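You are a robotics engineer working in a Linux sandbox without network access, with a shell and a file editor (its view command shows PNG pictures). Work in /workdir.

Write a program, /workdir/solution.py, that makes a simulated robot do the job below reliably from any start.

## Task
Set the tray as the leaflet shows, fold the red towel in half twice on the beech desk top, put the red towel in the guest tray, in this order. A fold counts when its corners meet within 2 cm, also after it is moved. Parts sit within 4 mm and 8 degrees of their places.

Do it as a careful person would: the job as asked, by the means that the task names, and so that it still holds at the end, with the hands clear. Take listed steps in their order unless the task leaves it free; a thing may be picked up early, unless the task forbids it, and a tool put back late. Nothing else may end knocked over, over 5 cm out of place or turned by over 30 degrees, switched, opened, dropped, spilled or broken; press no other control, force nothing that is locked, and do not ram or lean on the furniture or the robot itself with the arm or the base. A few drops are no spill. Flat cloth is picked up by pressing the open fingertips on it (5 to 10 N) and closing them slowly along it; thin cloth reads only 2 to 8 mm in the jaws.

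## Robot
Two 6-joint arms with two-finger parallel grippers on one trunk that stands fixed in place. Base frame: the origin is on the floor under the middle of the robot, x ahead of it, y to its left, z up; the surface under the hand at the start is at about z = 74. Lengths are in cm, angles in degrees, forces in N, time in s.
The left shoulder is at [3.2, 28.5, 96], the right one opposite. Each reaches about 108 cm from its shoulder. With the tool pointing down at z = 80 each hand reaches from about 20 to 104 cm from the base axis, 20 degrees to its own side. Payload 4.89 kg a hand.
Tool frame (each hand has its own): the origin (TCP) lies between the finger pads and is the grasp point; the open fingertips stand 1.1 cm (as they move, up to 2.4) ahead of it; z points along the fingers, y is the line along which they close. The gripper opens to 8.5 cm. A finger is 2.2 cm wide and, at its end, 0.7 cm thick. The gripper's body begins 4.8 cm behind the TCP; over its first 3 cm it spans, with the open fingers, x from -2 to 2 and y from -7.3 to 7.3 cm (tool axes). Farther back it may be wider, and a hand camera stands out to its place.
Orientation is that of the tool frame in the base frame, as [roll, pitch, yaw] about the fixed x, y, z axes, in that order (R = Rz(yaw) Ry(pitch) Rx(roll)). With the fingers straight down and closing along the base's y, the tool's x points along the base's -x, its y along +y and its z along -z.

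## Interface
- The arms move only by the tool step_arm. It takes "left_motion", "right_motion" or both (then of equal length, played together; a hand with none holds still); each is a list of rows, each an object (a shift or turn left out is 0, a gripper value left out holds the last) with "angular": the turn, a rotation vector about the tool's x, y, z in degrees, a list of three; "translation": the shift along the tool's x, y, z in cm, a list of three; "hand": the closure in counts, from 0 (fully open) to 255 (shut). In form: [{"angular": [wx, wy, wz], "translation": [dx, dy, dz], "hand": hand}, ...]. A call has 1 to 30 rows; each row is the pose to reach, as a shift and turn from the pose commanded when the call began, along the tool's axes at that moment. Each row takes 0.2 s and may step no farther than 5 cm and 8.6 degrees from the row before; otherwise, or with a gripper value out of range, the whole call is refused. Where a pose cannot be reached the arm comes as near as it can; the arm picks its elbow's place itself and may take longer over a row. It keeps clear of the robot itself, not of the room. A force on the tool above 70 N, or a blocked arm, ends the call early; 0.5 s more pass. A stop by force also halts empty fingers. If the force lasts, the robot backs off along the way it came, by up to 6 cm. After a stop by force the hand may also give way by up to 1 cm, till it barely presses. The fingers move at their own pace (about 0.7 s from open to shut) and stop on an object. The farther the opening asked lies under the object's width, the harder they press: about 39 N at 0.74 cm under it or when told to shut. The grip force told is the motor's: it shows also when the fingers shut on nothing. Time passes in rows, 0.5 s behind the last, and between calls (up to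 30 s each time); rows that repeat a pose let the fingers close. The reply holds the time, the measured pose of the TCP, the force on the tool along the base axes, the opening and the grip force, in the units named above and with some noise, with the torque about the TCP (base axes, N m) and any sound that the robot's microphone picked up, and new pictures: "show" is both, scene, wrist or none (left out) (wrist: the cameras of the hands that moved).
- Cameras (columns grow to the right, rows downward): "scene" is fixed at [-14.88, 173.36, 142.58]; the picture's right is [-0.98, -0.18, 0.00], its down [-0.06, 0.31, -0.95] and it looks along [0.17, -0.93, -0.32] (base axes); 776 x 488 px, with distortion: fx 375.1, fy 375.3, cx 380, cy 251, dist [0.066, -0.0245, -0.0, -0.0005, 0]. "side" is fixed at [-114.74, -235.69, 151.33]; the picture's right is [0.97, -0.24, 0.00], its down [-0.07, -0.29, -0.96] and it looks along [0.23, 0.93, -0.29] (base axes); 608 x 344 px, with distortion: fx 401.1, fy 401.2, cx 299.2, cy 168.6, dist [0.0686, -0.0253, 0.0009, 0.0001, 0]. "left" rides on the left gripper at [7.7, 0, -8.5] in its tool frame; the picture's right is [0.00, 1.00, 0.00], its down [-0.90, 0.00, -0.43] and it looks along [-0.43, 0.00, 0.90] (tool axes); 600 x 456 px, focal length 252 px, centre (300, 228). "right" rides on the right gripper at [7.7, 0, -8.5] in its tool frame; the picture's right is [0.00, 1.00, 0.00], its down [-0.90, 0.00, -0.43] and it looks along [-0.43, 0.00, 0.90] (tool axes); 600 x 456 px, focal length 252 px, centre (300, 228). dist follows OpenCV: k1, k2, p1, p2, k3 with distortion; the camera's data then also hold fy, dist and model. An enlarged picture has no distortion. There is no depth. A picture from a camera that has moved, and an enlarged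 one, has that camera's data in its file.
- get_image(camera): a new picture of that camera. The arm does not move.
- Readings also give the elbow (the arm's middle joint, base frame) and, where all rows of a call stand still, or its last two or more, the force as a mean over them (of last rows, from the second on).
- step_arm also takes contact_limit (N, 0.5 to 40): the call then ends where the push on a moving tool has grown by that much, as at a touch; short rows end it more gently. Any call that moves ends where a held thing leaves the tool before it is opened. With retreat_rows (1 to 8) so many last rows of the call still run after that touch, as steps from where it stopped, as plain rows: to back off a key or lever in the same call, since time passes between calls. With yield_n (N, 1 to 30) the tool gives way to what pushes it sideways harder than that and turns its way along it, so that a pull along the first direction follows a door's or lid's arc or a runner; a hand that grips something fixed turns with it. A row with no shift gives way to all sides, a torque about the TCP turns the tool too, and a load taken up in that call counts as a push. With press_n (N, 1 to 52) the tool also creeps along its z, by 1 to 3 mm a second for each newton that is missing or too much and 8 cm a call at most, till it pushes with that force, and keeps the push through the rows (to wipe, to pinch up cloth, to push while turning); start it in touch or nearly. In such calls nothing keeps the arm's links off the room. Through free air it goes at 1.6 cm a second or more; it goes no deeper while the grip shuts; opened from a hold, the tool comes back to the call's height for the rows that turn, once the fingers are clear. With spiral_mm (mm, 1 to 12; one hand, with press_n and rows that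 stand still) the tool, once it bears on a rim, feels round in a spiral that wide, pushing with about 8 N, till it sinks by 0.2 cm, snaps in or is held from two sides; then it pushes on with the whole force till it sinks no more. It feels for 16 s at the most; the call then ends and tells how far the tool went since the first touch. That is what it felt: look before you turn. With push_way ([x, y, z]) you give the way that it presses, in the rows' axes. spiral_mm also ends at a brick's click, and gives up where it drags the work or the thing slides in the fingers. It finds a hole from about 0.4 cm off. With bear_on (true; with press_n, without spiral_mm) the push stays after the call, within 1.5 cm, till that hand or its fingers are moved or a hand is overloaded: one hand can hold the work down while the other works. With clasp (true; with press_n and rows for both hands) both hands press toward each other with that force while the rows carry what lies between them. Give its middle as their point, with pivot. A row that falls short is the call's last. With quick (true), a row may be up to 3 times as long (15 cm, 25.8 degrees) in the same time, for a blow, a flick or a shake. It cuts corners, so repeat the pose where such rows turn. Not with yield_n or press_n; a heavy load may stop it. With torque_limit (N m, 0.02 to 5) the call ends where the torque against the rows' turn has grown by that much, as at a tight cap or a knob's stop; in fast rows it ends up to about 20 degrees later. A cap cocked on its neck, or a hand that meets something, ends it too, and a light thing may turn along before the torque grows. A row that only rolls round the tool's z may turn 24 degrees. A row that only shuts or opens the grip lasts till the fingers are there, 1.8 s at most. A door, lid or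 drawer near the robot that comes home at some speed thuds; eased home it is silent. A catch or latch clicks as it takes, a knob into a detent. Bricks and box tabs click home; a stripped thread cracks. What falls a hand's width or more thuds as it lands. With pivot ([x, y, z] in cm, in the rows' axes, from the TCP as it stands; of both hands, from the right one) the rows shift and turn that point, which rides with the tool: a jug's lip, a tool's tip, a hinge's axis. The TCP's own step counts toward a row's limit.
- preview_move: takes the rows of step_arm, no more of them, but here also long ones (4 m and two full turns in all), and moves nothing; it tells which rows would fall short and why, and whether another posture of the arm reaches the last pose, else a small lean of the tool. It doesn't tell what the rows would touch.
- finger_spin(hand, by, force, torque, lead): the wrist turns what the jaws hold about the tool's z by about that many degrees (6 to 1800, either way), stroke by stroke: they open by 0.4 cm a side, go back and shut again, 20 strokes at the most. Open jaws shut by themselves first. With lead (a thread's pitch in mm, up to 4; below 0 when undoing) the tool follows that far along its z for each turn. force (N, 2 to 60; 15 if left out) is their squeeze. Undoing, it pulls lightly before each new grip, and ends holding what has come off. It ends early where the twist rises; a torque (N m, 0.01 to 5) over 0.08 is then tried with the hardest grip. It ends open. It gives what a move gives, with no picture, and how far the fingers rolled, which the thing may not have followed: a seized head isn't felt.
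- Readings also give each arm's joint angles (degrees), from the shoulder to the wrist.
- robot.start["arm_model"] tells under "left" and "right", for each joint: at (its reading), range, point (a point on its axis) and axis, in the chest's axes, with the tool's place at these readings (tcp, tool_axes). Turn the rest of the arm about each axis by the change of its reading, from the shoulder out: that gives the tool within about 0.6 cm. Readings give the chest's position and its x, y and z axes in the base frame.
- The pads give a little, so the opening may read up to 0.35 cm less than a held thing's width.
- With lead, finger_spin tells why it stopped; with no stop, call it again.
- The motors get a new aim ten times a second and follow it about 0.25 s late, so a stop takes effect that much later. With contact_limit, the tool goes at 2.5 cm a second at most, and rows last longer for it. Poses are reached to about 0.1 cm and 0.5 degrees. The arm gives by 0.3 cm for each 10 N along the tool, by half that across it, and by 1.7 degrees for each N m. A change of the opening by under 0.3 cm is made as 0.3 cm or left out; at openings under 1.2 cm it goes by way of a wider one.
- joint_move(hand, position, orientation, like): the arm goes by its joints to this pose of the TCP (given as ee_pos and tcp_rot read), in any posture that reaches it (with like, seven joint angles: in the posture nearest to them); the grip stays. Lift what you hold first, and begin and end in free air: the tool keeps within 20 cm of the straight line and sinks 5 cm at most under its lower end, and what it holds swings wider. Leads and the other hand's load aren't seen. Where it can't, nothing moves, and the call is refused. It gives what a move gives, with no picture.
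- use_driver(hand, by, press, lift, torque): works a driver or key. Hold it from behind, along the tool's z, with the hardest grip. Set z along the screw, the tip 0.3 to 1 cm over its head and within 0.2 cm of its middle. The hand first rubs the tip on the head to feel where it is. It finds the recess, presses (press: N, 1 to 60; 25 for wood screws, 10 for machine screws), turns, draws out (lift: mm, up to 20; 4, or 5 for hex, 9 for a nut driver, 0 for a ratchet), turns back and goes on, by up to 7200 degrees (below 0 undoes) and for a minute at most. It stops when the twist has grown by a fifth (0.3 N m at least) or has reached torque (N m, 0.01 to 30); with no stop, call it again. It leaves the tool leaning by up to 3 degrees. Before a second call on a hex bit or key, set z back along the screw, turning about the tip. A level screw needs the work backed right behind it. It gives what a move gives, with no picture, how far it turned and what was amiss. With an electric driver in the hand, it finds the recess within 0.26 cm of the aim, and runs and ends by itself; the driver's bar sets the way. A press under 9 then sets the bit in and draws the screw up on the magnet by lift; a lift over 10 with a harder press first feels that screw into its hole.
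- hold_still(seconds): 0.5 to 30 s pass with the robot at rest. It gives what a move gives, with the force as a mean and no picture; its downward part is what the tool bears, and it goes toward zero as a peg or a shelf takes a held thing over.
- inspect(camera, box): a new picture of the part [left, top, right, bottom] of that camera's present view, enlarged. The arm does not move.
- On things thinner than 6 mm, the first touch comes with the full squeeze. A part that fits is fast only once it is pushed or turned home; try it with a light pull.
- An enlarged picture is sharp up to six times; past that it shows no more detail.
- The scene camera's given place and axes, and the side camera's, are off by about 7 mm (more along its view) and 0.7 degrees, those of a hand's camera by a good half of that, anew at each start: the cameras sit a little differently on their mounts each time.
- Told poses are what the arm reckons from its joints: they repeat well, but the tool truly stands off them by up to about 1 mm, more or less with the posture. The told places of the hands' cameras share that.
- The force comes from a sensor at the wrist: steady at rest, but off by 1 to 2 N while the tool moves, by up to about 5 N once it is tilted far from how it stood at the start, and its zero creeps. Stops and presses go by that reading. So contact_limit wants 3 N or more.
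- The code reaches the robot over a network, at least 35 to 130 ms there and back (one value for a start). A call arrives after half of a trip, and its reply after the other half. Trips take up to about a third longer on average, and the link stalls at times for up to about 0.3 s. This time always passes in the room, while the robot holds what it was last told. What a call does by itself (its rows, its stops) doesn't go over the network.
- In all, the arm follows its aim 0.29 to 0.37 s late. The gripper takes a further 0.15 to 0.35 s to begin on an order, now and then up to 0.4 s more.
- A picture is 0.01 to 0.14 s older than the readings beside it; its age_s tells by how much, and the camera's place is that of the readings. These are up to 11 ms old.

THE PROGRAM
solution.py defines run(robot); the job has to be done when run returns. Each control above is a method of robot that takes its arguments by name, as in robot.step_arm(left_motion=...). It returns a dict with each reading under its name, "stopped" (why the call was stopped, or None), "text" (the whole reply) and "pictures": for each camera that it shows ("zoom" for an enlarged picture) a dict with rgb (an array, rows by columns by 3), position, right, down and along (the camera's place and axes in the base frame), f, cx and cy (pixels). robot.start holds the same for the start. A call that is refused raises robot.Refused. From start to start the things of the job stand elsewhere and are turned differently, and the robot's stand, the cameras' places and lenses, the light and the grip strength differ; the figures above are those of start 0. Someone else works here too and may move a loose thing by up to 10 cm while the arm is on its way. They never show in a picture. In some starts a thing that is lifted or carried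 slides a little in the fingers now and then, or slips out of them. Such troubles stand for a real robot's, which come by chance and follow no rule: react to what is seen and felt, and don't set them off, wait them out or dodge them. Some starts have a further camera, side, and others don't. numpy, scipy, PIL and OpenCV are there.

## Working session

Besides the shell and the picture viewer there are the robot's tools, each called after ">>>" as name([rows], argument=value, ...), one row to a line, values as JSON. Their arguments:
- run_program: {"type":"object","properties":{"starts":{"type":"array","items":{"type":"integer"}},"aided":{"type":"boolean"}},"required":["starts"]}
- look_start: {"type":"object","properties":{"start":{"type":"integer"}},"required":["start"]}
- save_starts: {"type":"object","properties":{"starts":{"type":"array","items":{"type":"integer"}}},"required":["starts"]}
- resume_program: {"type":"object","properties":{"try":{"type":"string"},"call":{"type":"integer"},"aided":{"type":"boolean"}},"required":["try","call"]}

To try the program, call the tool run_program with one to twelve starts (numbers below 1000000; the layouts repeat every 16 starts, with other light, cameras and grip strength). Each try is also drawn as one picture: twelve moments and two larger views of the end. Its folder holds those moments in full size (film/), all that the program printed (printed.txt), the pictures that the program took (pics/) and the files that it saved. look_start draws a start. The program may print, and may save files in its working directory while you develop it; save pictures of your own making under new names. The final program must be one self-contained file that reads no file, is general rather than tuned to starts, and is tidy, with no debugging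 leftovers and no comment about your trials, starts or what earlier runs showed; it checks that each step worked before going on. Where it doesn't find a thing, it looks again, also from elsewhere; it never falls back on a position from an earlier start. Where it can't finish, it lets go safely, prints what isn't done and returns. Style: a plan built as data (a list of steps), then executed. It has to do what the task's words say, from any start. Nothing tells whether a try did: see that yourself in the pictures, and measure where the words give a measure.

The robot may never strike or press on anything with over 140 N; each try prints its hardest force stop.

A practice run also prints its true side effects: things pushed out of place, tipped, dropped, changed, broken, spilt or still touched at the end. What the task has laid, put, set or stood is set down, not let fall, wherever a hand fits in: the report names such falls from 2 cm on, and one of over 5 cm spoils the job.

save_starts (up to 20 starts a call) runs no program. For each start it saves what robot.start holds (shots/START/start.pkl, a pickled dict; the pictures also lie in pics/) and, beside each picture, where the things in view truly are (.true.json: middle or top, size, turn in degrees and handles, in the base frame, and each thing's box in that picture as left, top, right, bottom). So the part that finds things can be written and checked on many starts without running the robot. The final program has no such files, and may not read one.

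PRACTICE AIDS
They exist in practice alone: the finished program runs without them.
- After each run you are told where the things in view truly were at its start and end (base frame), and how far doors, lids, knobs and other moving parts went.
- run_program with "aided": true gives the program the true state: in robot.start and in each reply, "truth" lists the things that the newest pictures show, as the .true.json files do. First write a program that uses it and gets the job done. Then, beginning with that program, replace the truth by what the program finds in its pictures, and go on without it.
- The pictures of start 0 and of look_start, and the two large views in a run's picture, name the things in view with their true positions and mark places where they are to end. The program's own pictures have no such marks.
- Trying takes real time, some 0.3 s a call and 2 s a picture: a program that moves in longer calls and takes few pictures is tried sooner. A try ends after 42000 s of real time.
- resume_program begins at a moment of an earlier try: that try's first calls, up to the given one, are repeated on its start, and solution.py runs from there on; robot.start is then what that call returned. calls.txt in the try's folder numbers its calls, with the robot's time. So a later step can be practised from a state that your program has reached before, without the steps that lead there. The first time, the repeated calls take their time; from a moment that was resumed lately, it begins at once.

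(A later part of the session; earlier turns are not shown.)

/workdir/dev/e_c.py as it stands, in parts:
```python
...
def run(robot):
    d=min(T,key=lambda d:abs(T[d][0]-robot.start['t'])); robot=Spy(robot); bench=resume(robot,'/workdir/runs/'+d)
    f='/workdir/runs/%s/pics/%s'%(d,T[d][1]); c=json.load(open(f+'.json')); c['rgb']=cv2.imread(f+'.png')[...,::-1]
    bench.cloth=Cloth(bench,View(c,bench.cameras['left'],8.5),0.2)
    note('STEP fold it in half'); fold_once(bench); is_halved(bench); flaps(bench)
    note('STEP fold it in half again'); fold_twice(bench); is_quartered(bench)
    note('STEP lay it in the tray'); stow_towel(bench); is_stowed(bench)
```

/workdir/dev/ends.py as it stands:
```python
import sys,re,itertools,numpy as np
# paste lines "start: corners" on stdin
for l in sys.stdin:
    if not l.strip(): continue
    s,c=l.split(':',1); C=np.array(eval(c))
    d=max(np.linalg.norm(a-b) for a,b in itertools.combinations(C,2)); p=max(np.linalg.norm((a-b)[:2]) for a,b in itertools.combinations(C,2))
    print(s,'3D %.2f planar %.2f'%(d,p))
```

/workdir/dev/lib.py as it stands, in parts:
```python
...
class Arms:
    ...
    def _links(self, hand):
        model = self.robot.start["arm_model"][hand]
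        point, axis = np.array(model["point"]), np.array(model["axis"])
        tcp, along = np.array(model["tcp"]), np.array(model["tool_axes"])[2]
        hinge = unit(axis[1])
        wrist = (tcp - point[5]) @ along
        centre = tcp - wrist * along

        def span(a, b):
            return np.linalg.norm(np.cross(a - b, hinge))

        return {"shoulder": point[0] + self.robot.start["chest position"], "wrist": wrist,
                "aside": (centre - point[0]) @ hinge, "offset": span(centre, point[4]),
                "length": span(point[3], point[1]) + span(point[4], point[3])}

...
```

>>> run_program(starts=[217,218,219,220,221,222,223,224,225,226,227,228])

```text
start 217: the program ran to its end; ended at 1470 s after 537 calls; force stops 0; side effects: none; picture: runs/081_start217/film.png
truly, at the start (base frame, cm): clay cup middle [91.6, -14.2, 77.6], turned 56.0 degrees; tea strainer middle [82.6, -15.1, 76.4], turned -84.0 degrees; clay lid middle [78.0, -4.6, 75.5], turned -129.0 degrees; sugar pot middle [77.2, -24.0, 76.8], turned -35.0 degrees; red towel middle [81.0, 28.8, 75.7], its own corners [[74.4, 28.1, 74.1], [77.7, 18.9, 74.1], [90.4, 40.5, 74.1], [75.4, 32.6, 74.9]], 30% lying open; beech desk top top [87.8, -6.0, 74.0], turned -90.0 degrees; guest tray top [74.0, -40.5, 74.5], turned -90.0 degrees; guest tray middle [79.6, -40.5, 75.0], turned -90.0 degrees
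truly, at the end (base frame, cm): clay cup middle [92.1, -45.2, 78.1], turned 56.0 degrees; tea strainer middle [92.0, -45.2, 80.1], turned -83.0 degrees; clay lid middle [92.0, -45.2, 83.4], turned -129.0 degrees; sugar pot middle [92.0, -35.6, 77.3], turned -30.0 degrees; red towel middle [73.8, -41.6, 75.3], its own corners [[64.3, -35.3, 74.9], [64.6, -35.1, 75.8], [64.6, -34.0, 74.6], [64.7, -34.6, 74.8]], 25% lying open; beech desk top top [87.8, -6.0, 74.0], turned -90.0 degrees; guest tray top [74.0, -40.5, 74.5], turned -90.0 degrees; guest tray middle [79.6, -40.6, 75.0], turned -90.0 degrees
once more: the sugar pot is not between the fingers
setback in 'spread the towel out': the hands were stopped: stopped in row 3 (right hand): the held thing left the tool; the commanded pose is now the measured one
setback in 'smooth its corners': the jaws did not close on all layers of the towel
setback in 'smooth its corners': the jaws did not close on all layers of the towel
setback in 'lay it in the tray': the towel does not lie as it should
setback in 'lay it in the tray': the towel does not lie as it should

start 218: the program ran to its end; ended at 500 s after 199 calls; force stops 0; side effects: none; picture: runs/081_start218/film.png
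truly, at the start (base frame, cm): clay cup middle [79.5, -14.2, 77.6], turned -123.0 degrees; tea strainer middle [90.8, -11.9, 76.4], turned -154.0 degrees; clay lid middle [67.1, -9.8, 75.5], turned 21.0 degrees; sugar pot middle [75.7, -23.7, 76.8], turned 76.0 degrees; red towel middle [81.2, 21.5, 75.9], its own corners [[73.9, 20.5, 74.2], [78.0, 11.7, 74.1], [95.3, 33.2, 74.1], [76.6, 25.1, 74.6]], 32% lying open; beech desk top top [87.8, -6.0, 74.0], turned -90.0 degrees; guest tray top [74.0, -40.5, 74.5], turned -90.0 degrees; guest tray middle [79.6, -40.5, 75.0], turned -90.0 degrees
truly, at the end (base frame, cm): clay cup middle [92.1, -45.0, 78.1], turned -123.0 degrees; tea strainer middle [92.1, -44.9, 80.1], turned -156.0 degrees; clay lid middle [92.1, -45.0, 83.4], turned 21.0 degrees; sugar pot middle [92.0, -35.6, 77.3], turned 79.0 degrees; red towel middle [73.5, -40.8, 75.1], its own corners [[63.9, -34.4, 74.8], [63.8, -34.2, 74.6], [64.3, -34.2, 75.5], [64.5, -34.3, 74.9]], 25% lying open; beech desk top top [87.8, -6.0, 74.0], turned -90.0 degrees; guest tray top [74.0, -40.5, 74.5], turned -90.0 degrees; guest tray middle [79.6, -40.5, 75.0], turned -90.0 degrees
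once more: the tea strainer is not between the fingers
once more: the tea strainer is not in the jaws
once more: the tea strainer is not in the jaws
once more: the tea strainer is not in the jaws
once more: the tea strainer is not in the jaws

start 219: the program ran to its end; ended at 579 s after 206 calls; force stops 0; side effects: none; picture: runs/081_start219/film.png
truly, at the start (base frame, cm): clay cup middle [89.7, -11.2, 77.6], turned -20.0 degrees; tea strainer middle [78.2, -8.1, 76.4], turned -60.0 degrees; clay lid middle [66.5, -16.9, 75.5], turned -71.0 degrees; sugar pot middle [65.6, -7.8, 76.8], turned 142.0 degrees; red towel middle [77.0, 30.9, 75.8], its own corners [[67.4, 29.2, 74.1], [77.1, 22.4, 74.1], [82.1, 42.1, 74.1], [67.9, 35.4, 75.8]], 29% lying open; beech desk top top [87.8, -1.0, 74.0], turned -90.0 degrees; guest tray top [74.0, -35.5, 74.5], turned -90.0 degrees; guest tray middle [79.6, -35.5, 75.0], turned -90.0 degrees
truly, at the end (base frame, cm): clay cup middle [92.1, -40.1, 78.1], turned -19.0 degrees; tea strainer middle [92.1, -40.0, 80.1], turned -59.0 degrees; clay lid middle [92.1, -40.0, 83.4], turned -31.0 degrees; sugar pot middle [92.0, -30.5, 77.3], turned 147.0 degrees; red towel middle [73.8, -36.0, 75.1], its own corners [[64.5, -29.8, 75.2], [64.4, -29.8, 74.9], [64.3, -29.5, 74.8], [64.3, -29.7, 74.6]], 26% lying open; beech desk top top [87.8, -1.0, 74.0], turned -90.0 degrees; guest tray top [74.0, -35.5, 74.5], turned -90.0 degrees; guest tray middle [79.6, -35.5, 75.0], turned -90.0 degrees

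start 220: the program ran to its end; ended at 486 s after 179 calls; force stops 0; side effects: none; picture: runs/081_start220/film.png
truly, at the start (base frame, cm): clay cup middle [82.0, -17.1, 77.6], turned -37.0 degrees; tea strainer middle [90.6, -7.4, 76.4], turned -94.0 degrees; clay lid middle [72.0, -10.8, 75.5], turned 74.0 degrees; sugar pot middle [64.0, -23.6, 76.8], turned -155.0 degrees; red towel middle [78.2, 21.3, 76.1], its own corners [[72.0, 18.8, 74.1], [78.0, 11.3, 74.1], [82.8, 35.0, 74.1], [69.2, 23.8, 74.1]], 29% lying open; beech desk top top [87.8, -6.0, 74.0], turned -90.0 degrees; guest tray top [74.0, -40.5, 74.5], turned -90.0 degrees; guest tray middle [79.6, -40.5, 75.0], turned -90.0 degrees
truly, at the end (base frame, cm): clay cup middle [92.0, -45.1, 78.1], turned -36.0 degrees; tea strainer middle [92.0, -45.1, 80.1], turned -93.0 degrees; clay lid middle [92.1, -45.2, 83.4], turned 74.0 degrees; sugar pot middle [92.0, -35.6, 77.3], turned -149.0 degrees; red towel middle [73.5, -40.5, 75.2], its own corners [[63.2, -34.8, 75.0], [63.2, -35.2, 74.6], [63.8, -34.9, 75.3], [63.8, -34.8, 75.1]], 25% lying open; beech desk top top [87.8, -6.0, 74.0], turned -90.0 degrees; guest tray top [74.0, -40.5, 74.5], turned -90.0 degrees; guest tray middle [79.6, -40.5, 75.0], turned -90.0 degrees

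start 221: the program ran to its end; ended at 533 s after 201 calls; force stops 0; side effects: none; picture: runs/081_start221/film.png
truly, at the start (base frame, cm): clay cup middle [84.1, -1.3, 77.6], turned 124.0 degrees; tea strainer middle [72.6, 2.6, 76.4], turned -61.0 degrees; clay lid middle [72.5, -18.4, 75.5], turned 6.0 degrees; sugar pot middle [83.2, -11.5, 76.8], turned 102.0 degrees; red towel middle [77.0, 26.1, 75.9], its own corners [[69.7, 25.3, 74.3], [73.7, 16.1, 74.1], [89.7, 36.4, 74.1], [72.5, 31.1, 74.7]], 31% lying open; beech desk top top [87.8, -1.0, 74.0], turned -90.0 degrees; guest tray top [74.0, -35.5, 74.5], turned -90.0 degrees; guest tray middle [79.6, -35.5, 75.0], turned -90.0 degrees
truly, at the end (base frame, cm): clay cup middle [92.1, -40.1, 78.1], turned 122.0 degrees; tea strainer middle [92.1, -40.1, 80.1], turned -61.0 degrees; clay lid middle [92.1, -40.1, 83.4], turned 5.0 degrees; sugar pot middle [92.0, -30.5, 77.3], turned 106.0 degrees; red towel middle [73.4, -35.9, 74.9], its own corners [[64.1, -30.0, 74.8], [64.0, -29.8, 74.6], [62.8, -30.5, 75.3], [63.0, -30.4, 74.8]], 26% lying open; beech desk top top [87.8, -1.0, 74.0], turned -90.0 degrees; guest tray top [74.0, -35.5, 74.5], turned -90.0 degrees; guest tray middle [79.6, -35.5, 75.0], turned -90.0 degrees
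once more: the clay cup is not where it was
setback in 'spread the towel out': the towel is not in the left hand

start 222: the program ran to its end; ended at 622 s after 236 calls; force stops 0; side effects: none; picture: runs/081_start222/film.png
truly, at the start (base frame, cm): clay cup middle [64.3, -3.0, 77.6], turned -98.0 degrees; tea strainer middle [69.6, -14.8, 76.4], turned -72.0 degrees; clay lid middle [80.1, -14.7, 75.5], turned 71.0 degrees; sugar pot middle [91.7, -22.8, 76.8], turned 68.0 degrees; red towel middle [79.4, 18.8, 76.2], its own corners [[73.5, 21.8, 74.1], [75.7, 12.5, 74.1], [92.3, 24.4, 74.1], [73.7, 23.8, 74.1]], 26% lying open; beech desk top top [87.8, -6.0, 74.0], turned -90.0 degrees; guest tray top [74.0, -40.5, 74.5], turned -90.0 degrees; guest tray middle [79.6, -40.5, 75.0], turned -90.0 degrees
truly, at the end (base frame, cm): clay cup middle [92.1, -44.9, 78.1], turned -98.0 degrees; tea strainer middle [92.1, -44.9, 80.1], turned -71.0 degrees; clay lid middle [92.2, -44.9, 83.4], turned 75.0 degrees; sugar pot middle [92.1, -35.5, 77.3], turned 97.0 degrees; red towel middle [73.3, -40.5, 75.4], its own corners [[63.4, -36.2, 74.6], [64.3, -35.6, 74.7], [62.3, -36.3, 74.6], [63.2, -35.1, 74.6]], 24% lying open; beech desk top top [87.8, -6.0, 74.0], turned -90.0 degrees; guest tray top [74.0, -40.5, 74.5], turned -90.0 degrees; guest tray middle [79.6, -40.5, 75.0], turned -90.0 degrees
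once more: the right hand was stopped: stopped in row 8 (right hand): the held thing left the tool; the commanded pose is now the measured one
once more: the sugar pot is not in the jaws
once more: the right hand was stopped: stopped in row 10 (right hand): the held thing left the tool; the commanded pose is now the measured one

start 223: the program ran to its end; ended at 485 s after 177 calls; force stops 0; side effects: none; picture: runs/081_start223/film.png
truly, at the start (base frame, cm): clay cup middle [91.0, -3.0, 77.6], turned -171.0 degrees; tea strainer middle [77.9, -11.0, 76.4], turned -62.0 degrees; clay lid middle [81.6, 0.2, 75.5], turned 166.0 degrees; sugar pot middle [86.2, -14.9, 76.8], turned 110.0 degrees; red towel middle [87.2, 31.9, 75.6], its own corners [[81.0, 31.4, 74.8], [84.6, 22.3, 74.1], [100.3, 44.0, 74.1], [87.1, 48.8, 74.1]], 37% lying open; beech desk top top [92.8, 4.0, 74.0], turned -90.0 degrees; guest tray top [79.0, -30.5, 74.5], turned -90.0 degrees; guest tray middle [84.6, -30.5, 75.0], turned -90.0 degrees
truly, at the end (base frame, cm): clay cup middle [97.1, -35.0, 78.1], turned -171.0 degrees; tea strainer middle [97.2, -34.9, 80.1], turned -62.0 degrees; clay lid middle [97.3, -34.9, 83.4], turned 166.0 degrees; sugar pot middle [97.1, -25.4, 77.3], turned 115.0 degrees; red towel middle [78.8, -30.6, 75.2], its own corners [[68.9, -24.7, 74.8], [69.0, -24.9, 74.6], [68.9, -24.7, 75.1], [68.9, -24.8, 74.9]], 25% lying open; beech desk top top [92.8, 4.0, 74.0], turned -90.0 degrees; guest tray top [79.0, -30.5, 74.5], turned -90.0 degrees; guest tray middle [84.6, -30.5, 75.0], turned -90.0 degrees
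setback in 'spread the towel out': the towel is not in the left hand

start 224: the program ran to its end; ended at 587 s after 233 calls; force stops 0; side effects: none; picture: runs/081_start224/film.png
truly, at the start (base frame, cm): clay cup middle [91.3, -11.0, 77.6], turned -79.0 degrees; tea strainer middle [79.3, -21.8, 76.4], turned -10.0 degrees; clay lid middle [60.8, -13.8, 75.5], turned -113.0 degrees; sugar pot middle [68.9, -14.8, 76.8], turned -89.0 degrees; red towel middle [72.8, 24.8, 75.5], its own corners [[66.2, 23.9, 74.1], [69.5, 15.1, 74.1], [86.0, 35.7, 74.1], [71.0, 42.4, 74.1]], 42% lying open; beech desk top top [87.8, -6.0, 74.0], turned -90.0 degrees; guest tray top [74.0, -40.5, 74.5], turned -90.0 degrees; guest tray middle [79.6, -40.5, 75.0], turned -90.0 degrees
truly, at the end (base frame, cm): clay cup middle [92.1, -45.1, 78.1], turned -78.0 degrees; tea strainer middle [92.1, -45.0, 80.1], turned -10.0 degrees; clay lid middle [92.1, -45.1, 83.4], turned -114.0 degrees; sugar pot middle [92.0, -35.6, 77.3], turned -83.0 degrees; red towel middle [74.1, -40.5, 75.3], its own corners [[64.2, -34.0, 74.6], [64.4, -34.5, 74.8], [64.4, -34.9, 75.0], [64.5, -34.7, 75.6]], 26% lying open; beech desk top top [87.8, -6.0, 74.0], turned -90.0 degrees; guest tray top [74.0, -40.5, 74.5], turned -90.0 degrees; guest tray middle [79.6, -40.5, 75.0], turned -90.0 degrees
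once more: the clay cup is not where it was

start 225: the program ran to its end; ended at 463 s after 175 calls; force stops 0; side effects: none; picture: runs/081_start225/film.png
truly, at the start (base frame, cm): clay cup middle [71.5, -27.1, 77.6], turned 155.0 degrees; tea strainer middle [82.7, -26.6, 76.4], turned -173.0 degrees; clay lid middle [64.7, -17.9, 75.5], turned 22.0 degrees; sugar pot middle [87.7, -17.8, 76.8], turned -62.0 degrees; red towel middle [80.9, 11.9, 75.8], its own corners [[72.4, 11.2, 75.2], [78.4, 2.6, 74.1], [93.9, 21.8, 74.1], [77.5, 28.7, 74.1]], 42% lying open; beech desk top top [87.8, -11.0, 74.0], turned -90.0 degrees; guest tray top [74.0, -45.5, 74.5], turned -90.0 degrees; guest tray middle [79.6, -45.5, 75.0], turned -90.0 degrees
truly, at the end (base frame, cm): clay cup middle [92.1, -50.0, 78.1], turned 148.0 degrees; tea strainer middle [92.1, -49.9, 80.1], turned -173.0 degrees; clay lid middle [92.1, -50.0, 83.4], turned 22.0 degrees; sugar pot middle [92.1, -40.5, 77.3], turned -56.0 degrees; red towel middle [74.3, -45.5, 75.2], its own corners [[65.0, -39.5, 74.8], [64.7, -39.9, 74.6], [64.5, -39.3, 75.1], [64.3, -39.5, 75.0]], 26% lying open; beech desk top top [87.8, -11.0, 74.0], turned -90.0 degrees; guest tray top [74.0, -45.5, 74.5], turned -90.0 degrees; guest tray middle [79.6, -45.5, 75.0], turned -90.0 degrees

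start 226: the program ran to its end; ended at 553 s after 215 calls; force stops 0; side effects: none; picture: runs/081_start226/film.png
truly, at the start (base frame, cm): clay cup middle [92.0, -15.7, 77.6], turned 84.0 degrees; tea strainer middle [73.7, -0.6, 76.4], turned 70.0 degrees; clay lid middle [74.0, -18.0, 75.5], turned 50.0 degrees; sugar pot middle [88.1, -7.7, 76.8], turned 123.0 degrees; red towel middle [75.7, 28.5, 75.7], its own corners [[67.7, 24.5, 74.1], [75.7, 18.7, 74.1], [79.2, 41.4, 74.1], [66.3, 33.5, 74.1]], 32% lying open; beech desk top top [87.8, -1.0, 74.0], turned -90.0 degrees; guest tray top [74.0, -35.5, 74.5], turned -90.0 degrees; guest tray middle [79.6, -35.5, 75.0], turned -90.0 degrees
truly, at the end (base frame, cm): clay cup middle [92.1, -40.0, 78.1], turned 94.0 degrees; tea strainer middle [92.0, -40.0, 80.1], turned 70.0 degrees; clay lid middle [92.1, -40.0, 83.4], turned 50.0 degrees; sugar pot middle [92.0, -30.5, 77.3], turned 128.0 degrees; red towel middle [74.0, -35.4, 75.3], its own corners [[63.7, -30.2, 74.6], [63.8, -30.4, 74.8], [63.6, -30.5, 75.0], [64.1, -30.4, 75.3]], 23% lying open; beech desk top top [87.8, -1.0, 74.0], turned -90.0 degrees; guest tray top [74.0, -35.5, 74.5], turned -90.0 degrees; guest tray middle [79.6, -35.5, 75.0], turned -90.0 degrees
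setback in 'smooth its corners': the hands were stopped: it fell short

start 227: the program ran to its end; ended at 415 s after 158 calls; force stops 0; side effects: none; picture: runs/081_start227/film.png
truly, at the start (base frame, cm): clay cup middle [82.2, -17.9, 77.6], turned -1.0 degrees; tea strainer middle [72.3, -5.4, 76.4], turned -6.0 degrees; clay lid middle [65.8, -24.4, 75.5], turned 88.0 degrees; sugar pot middle [87.5, -24.9, 76.8], turned 178.0 degrees; red towel middle [78.2, 27.7, 75.8], its own corners [[70.7, 29.1, 74.1], [73.6, 19.3, 74.1], [90.2, 36.5, 74.1], [80.0, 42.7, 74.2]], 33% lying open; beech desk top top [87.8, -6.0, 74.0], turned -90.0 degrees; guest tray top [74.0, -40.5, 74.5], turned -90.0 degrees; guest tray middle [79.6, -40.5, 75.0], turned -90.0 degrees
truly, at the end (base frame, cm): clay cup middle [92.1, -45.0, 78.1], turned -1.0 degrees; tea strainer middle [92.0, -45.0, 80.1], turned -9.0 degrees; clay lid middle [92.1, -44.9, 83.4], turned 88.0 degrees; sugar pot middle [92.0, -35.5, 77.3], turned -177.0 degrees; red towel middle [73.8, -40.3, 75.1], its own corners [[64.0, -34.0, 74.6], [64.1, -34.2, 74.8], [64.0, -34.6, 74.9], [64.1, -34.4, 75.1]], 26% lying open; beech desk top top [87.8, -6.0, 74.0], turned -90.0 degrees; guest tray top [74.0, -40.5, 74.5], turned -90.0 degrees; guest tray middle [79.6, -40.5, 75.0], turned -90.0 degrees

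start 228: the program ran to its end; ended at 652 s after 250 calls; force stops 0; side effects: none; picture: runs/081_start228/film.png
truly, at the start (base frame, cm): clay cup middle [89.7, -16.5, 77.6], turned 9.0 degrees; tea strainer middle [76.1, -21.8, 76.4], turned -131.0 degrees; clay lid middle [64.5, -9.8, 75.5], turned 168.0 degrees; sugar pot middle [78.2, -13.1, 76.8], turned -149.0 degrees; red towel middle [78.2, 17.1, 75.7], its own corners [[71.7, 15.3, 74.1], [76.5, 7.4, 74.1], [88.9, 26.3, 74.1], [73.6, 33.4, 74.1]], 36% lying open; beech desk top top [87.8, -6.0, 74.0], turned -90.0 degrees; guest tray top [74.0, -40.5, 74.5], turned -90.0 degrees; guest tray middle [79.6, -40.5, 75.0], turned -90.0 degrees
truly, at the end (base frame, cm): clay cup middle [92.1, -45.1, 78.1], turned 15.0 degrees; tea strainer middle [92.1, -45.1, 80.1], turned -130.0 degrees; clay lid middle [92.1, -45.1, 83.4], turned 168.0 degrees; sugar pot middle [92.0, -35.7, 77.3], turned -144.0 degrees; red towel middle [73.2, -40.5, 75.0], its own corners [[64.4, -34.5, 75.2], [64.3, -34.4, 74.6], [62.8, -35.1, 74.6], [65.4, -34.3, 75.9]], 25% lying open; beech desk top top [87.8, -6.0, 74.0], turned -90.0 degrees; guest tray top [74.0, -40.6, 74.5], turned -90.0 degrees; guest tray middle [79.6, -40.6, 75.0], turned -90.0 degrees
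once more: the right hand was stopped: stopped in row 7 (right hand): the held thing left the tool; the commanded pose is now the measured one
setback in 'spread the towel out': the hands were stopped: stopped in row 3 (right hand): the held thing left the tool; the commanded pose is now the measured one
```

```bash
cd /workdir && python dev/ends.py <<'E'
217:[[64.3, -35.3, 74.9], [64.6, -35.1, 75.8], [64.6, -34.0, 74.6], [64.7, -34.6, 74.8]]
218:[[63.9, -34.4, 74.8], [63.8, -34.2, 74.6], [64.3, -34.2, 75.5], [64.5, -34.3, 74.9]]
219:[[64.5, -29.8, 75.2], [64.4, -29.8, 74.9], [64.3, -29.5, 74.8], [64.3, -29.7, 74.6]]
220:[[63.2, -34.8, 75.0], [63.2, -35.2, 74.6], [63.8, -34.9, 75.3], [63.8, -34.8, 75.1]]
221:[[64.1, -30.0, 74.8], [64.0, -29.8, 74.6], [62.8, -30.5, 75.3], [63.0, -30.4, 74.8]]
222:[[63.4, -36.2, 74.6], [64.3, -35.6, 74.7], [62.3, -36.3, 74.6], [63.2, -35.1, 74.6]]
223:[[68.9, -24.7, 74.8], [69.0, -24.9, 74.6], [68.9, -24.7, 75.1], [68.9, -24.8, 74.9]]
224:[[64.2, -34.0, 74.6], [64.4, -34.5, 74.8], [64.4, -34.9, 75.0], [64.5, -34.7, 75.6]]
225:[[65.0, -39.5, 74.8], [64.7, -39.9, 74.6], [64.5, -39.3, 75.1], [64.3, -39.5, 75.0]]
226:[[63.7, -30.2, 74.6], [63.8, -30.4, 74.8], [63.6, -30.5, 75.0], [64.1, -30.4, 75.3]]
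227:[[64.0, -34.0, 74.6], [64.1, -34.2, 74.8], [64.0, -34.6, 74.9], [64.1, -34.4, 75.1]]
228:[[64.4, -34.5, 75.2], [64.3, -34.4, 74.6], [62.8, -35.1, 74.6], [65.4, -34.3, 75.9]]
E
python dev/tops.py 10 081_start222 081_start228 081_start221
```

```text
217 3D 1.63 planar 1.33
218 3D 1.03 planar 0.71
219 3D 0.64 planar 0.36
220 3D 0.97 planar 0.72
221 3D 1.56 planar 1.39
222 3D 2.12 planar 2.12
223 3D 0.55 planar 0.22
224 3D 1.26 planar 0.92
225 3D 0.81 planar 0.70
226 3D 0.83 planar 0.51
227 3D 0.67 planar 0.60
228 3D 3.01 planar 2.72
```

View /workdir/view/a.png

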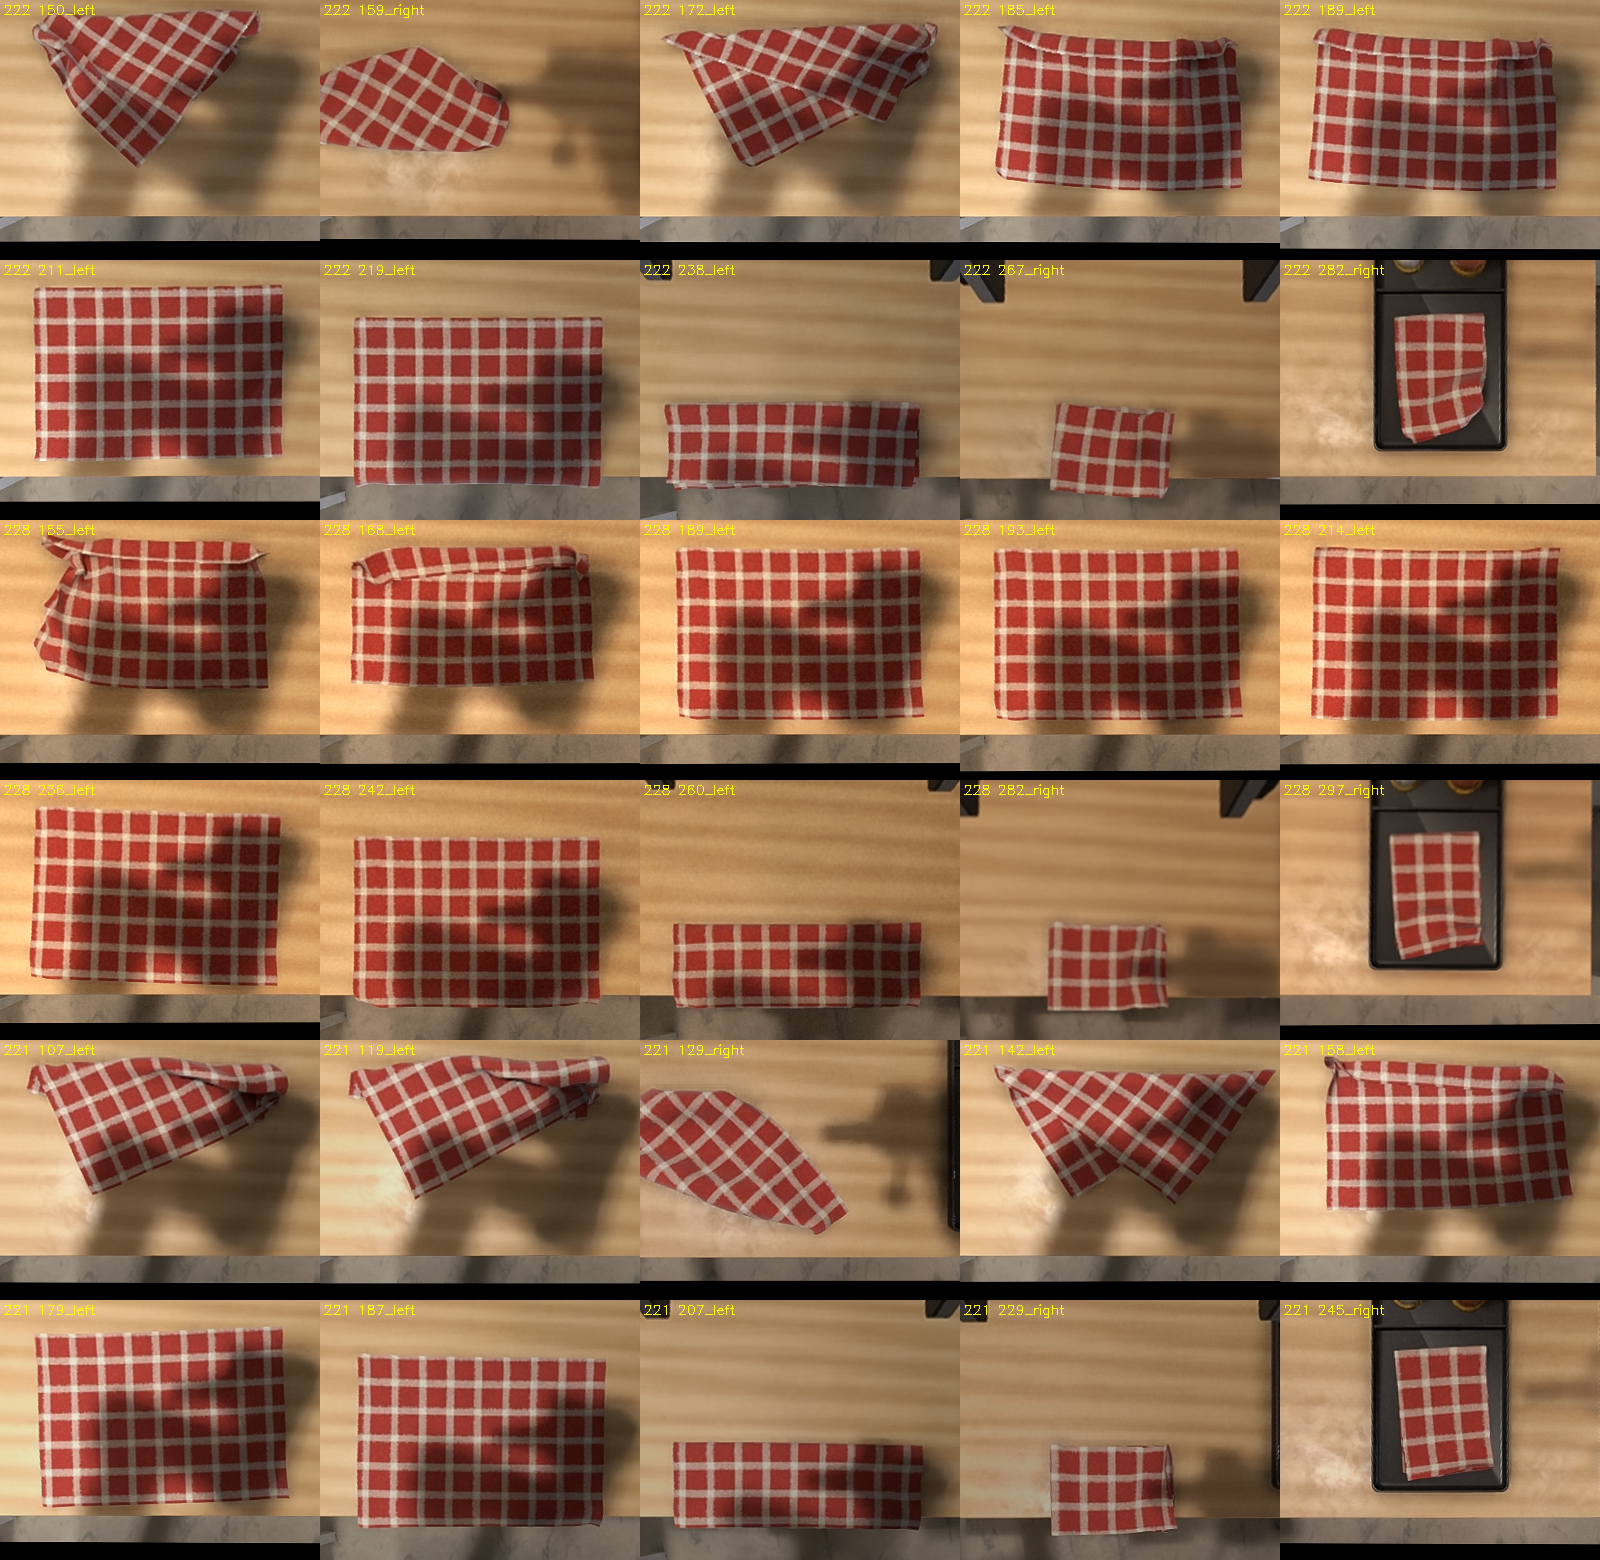

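```bash
cd /workdir; cat > dev/crop.py <<'E'
"""crop.py RUN_start:pic ...: rectified crops (x 52..80, y -14..14 or around the tray), with the physical edge drawn"""
import cv2,json,numpy as np,sys
ims=[]
for a in sys.argv[1:]:
    d,n,*r=a.split(':'); f='/workdir/runs/%s/pics/%s'%(d,n); c=json.load(open(f+'.json')); p=np.array(c['position']); im=cv2.imread(f+'.png')
    A=np.array([c['right'],c['down'],c['along']]); yc=float(r[0]) if r else p[1]; s=float(r[1]) if len(r)>1 else 0.065; x0=float(r[2]) if len(r)>2 else 50
    X,Y=np.meshgrid(x0+np.arange(400)*s,yc+(260-np.arange(520))*s,indexing='ij'); X=X[::-1]
    l=(np.stack([X,Y,X*0+74.4],-1)-p)@A.T; u=c['cx']+c['f']*l[...,0]/l[...,2]; v=c['cy']+c['f']*l[...,1]/l[...,2]
    o=cv2.remap(im,u.astype('f4'),v.astype('f4'),cv2.INTER_CUBIC); o=np.clip(o*(110/max(o.mean(),1)),0,255).astype('u1')
    for x in (56.8,54.8):
        r_=int(399-(x-x0)/s)
        if 0<=r_<400: o[r_,::4]=(0,255,255)
    cv2.putText(o,d[-3:]+' '+n,(3,14),0,0.45,(0,255,255),1); ims.append(o)
while len(ims)%3: ims.append(ims[0]*0)
cv2.imwrite('/workdir/view/a.png',np.vstack([np.hstack(ims[i:i+3]) for i in range(0,len(ims),3)]))
E
python dev/crop.py 081_start222:238_left:10.5:0.085 081_start222:267_right:0 081_start222:282_right:-40.5:0.065:59 081_start228:260_left:10.5:0.085 081_start228:282_right:0 081_start228:297_right:-40.5:0.065:59 081_start221:207_left:10.5:0.085 081_start221:229_right:0 081_start221:245_right:-35.5:0.065:59; for d in 222 228; do python - $d <<'E'
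import sys
T=[(int(l.split()[0]),float(l.split()[1])) for l in open('/workdir/runs/081_start%s/calls.txt'%sys.argv[1])]
print(sys.argv[1],' '.join('%d:%.1f'%(T[i][0],T[i][1]-T[i-1][1]) for i in range(len(T)-70,len(T))))
E
done
```

```text
222 167:2.0 168:4.2 169:1.5 170:2.4 171:3.5 172:2.1 173:3.2 174:1.6 175:1.5 176:2.1 177:1.7 178:2.7 179:4.2 180:1.3 181:2.5 182:2.9 183:1.3 184:1.7 185:2.1 186:1.5 187:2.3 188:3.1 189:4.1 190:2.1 191:2.4 192:2.3 193:3.6 194:1.9 195:2.9 196:3.5 197:5.0 198:1.3 199:2.5 200:1.7 201:1.3 202:2.9 203:2.1 204:5.9 205:2.9 206:1.5 207:1.5 208:2.1 209:2.1 210:2.1 211:1.4 212:1.9 213:1.6 214:2.1 215:5.9 216:3.5 217:4.2 218:1.7 219:1.8 220:1.9 221:3.0 222:3.9 223:5.0 224:1.3 225:2.4 226:1.1 227:1.3 228:2.7 229:2.1 230:1.9 231:4.1 232:3.9 233:4.1 234:1.9 235:2.9 236:3.1
228 181:1.3 182:2.5 183:2.8 184:1.3 185:1.1 186:2.0 187:1.5 188:3.7 189:1.2 190:1.9 191:4.2 192:1.5 193:2.2 194:3.5 195:2.2 196:3.1 197:1.6 198:1.8 199:1.7 200:2.7 201:4.1 202:1.3 203:2.4 204:3.0 205:1.2 206:1.7 207:2.7 208:5.8 209:2.3 210:3.1 211:4.0 212:2.1 213:3.6 214:1.8 215:2.9 216:3.4 217:5.0 218:1.2 219:2.5 220:1.8 221:1.2 222:2.9 223:2.0 224:1.5 225:2.9 226:1.5 227:1.4 228:2.1 229:5.9 230:3.4 231:3.5 232:1.7 233:1.8 234:1.9 235:2.9 236:3.8 237:5.2 238:1.2 239:2.3 240:1.1 241:1.2 242:2.7 243:2.0 244:5.9 245:4.1 246:3.9 247:4.8 248:1.9 249:2.8 250:2.9
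```

View /workdir/view/a.png

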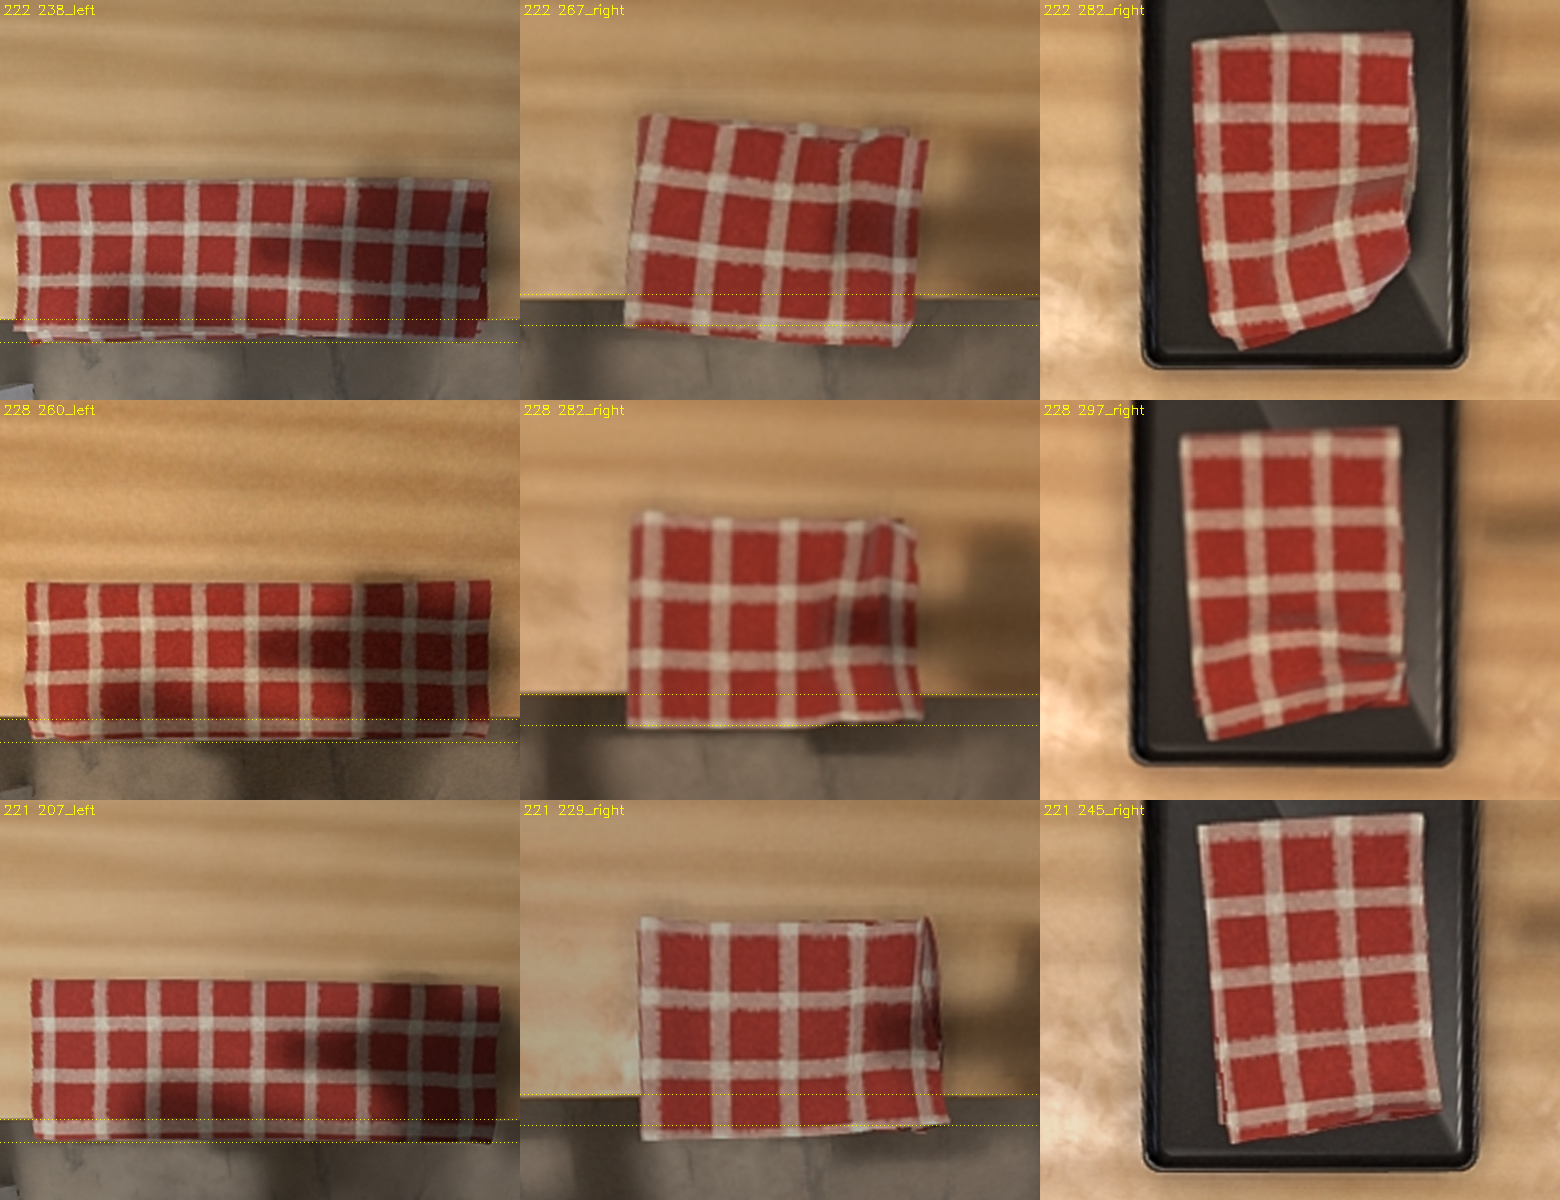

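```bash
cd /workdir && python dev/tops.py 30 081_start217; grep -E "^#(9|10|28|29|30|49|50) " runs/080_start213/log.txt | cut -c1-200
```

```text
#9 43s step_arm t=631.8 | l7 [54.26, 23.78, 75.05] [107.1, -0.1, 108.0] F[-2.8, -3.2, 2.6] o0.80 g0 | r7 [54.29, -11.22, 74.99] [-107.0, 0.1, -108.0] F[-1.7, 2.4, 1.3] o0.80 g0 show=wrist
#10 51s step_arm t=633.5 | l2 [54.26, 23.78, 75.05] [107.1, -0.1, 108.0] F[-2.8, -2.8, 2.6] o0.21 g11 | r2 [54.28, -11.22, 74.99] [-107.0, 0.1, -108.0] F[-1.5, 2.2, 1.4] o0.21 g20 show=wrist
#28 215s step_arm t=680.0 | r7 [54.59, 28.92, 75.06] [-107.2, -0.1, -90.1] F[-0.9, 1.5, 1.7] o1.01 g0 show=wrist
#29 242s step_arm t=686.0 | r2 [54.6, 28.92, 75.07] [-107.2, -0.1, -90.1] F[-0.8, 1.4, 2.1] o0.32 g6 show=wrist
#30 256s step_arm t=688.9 | l11 [67.22, 29.37, 77.12] [-177.0, 0.1, 179.9] F[-0.4, -0.1, 1.0] o3.99 g0 show=wrist
#49 406s step_arm t=734.7 | r7 [54.32, -8.14, 75.25] [-107.0, 0.0, -68.3] F[-0.2, 1.1, 3.8] o1.29 g0 show=wrist
#50 430s step_arm t=740.7 | r2 [54.33, -8.14, 75.25] [-107.0, 0.0, -68.3] F[-0.2, 1.2, 3.8] o0.56 g4 show=wrist
```

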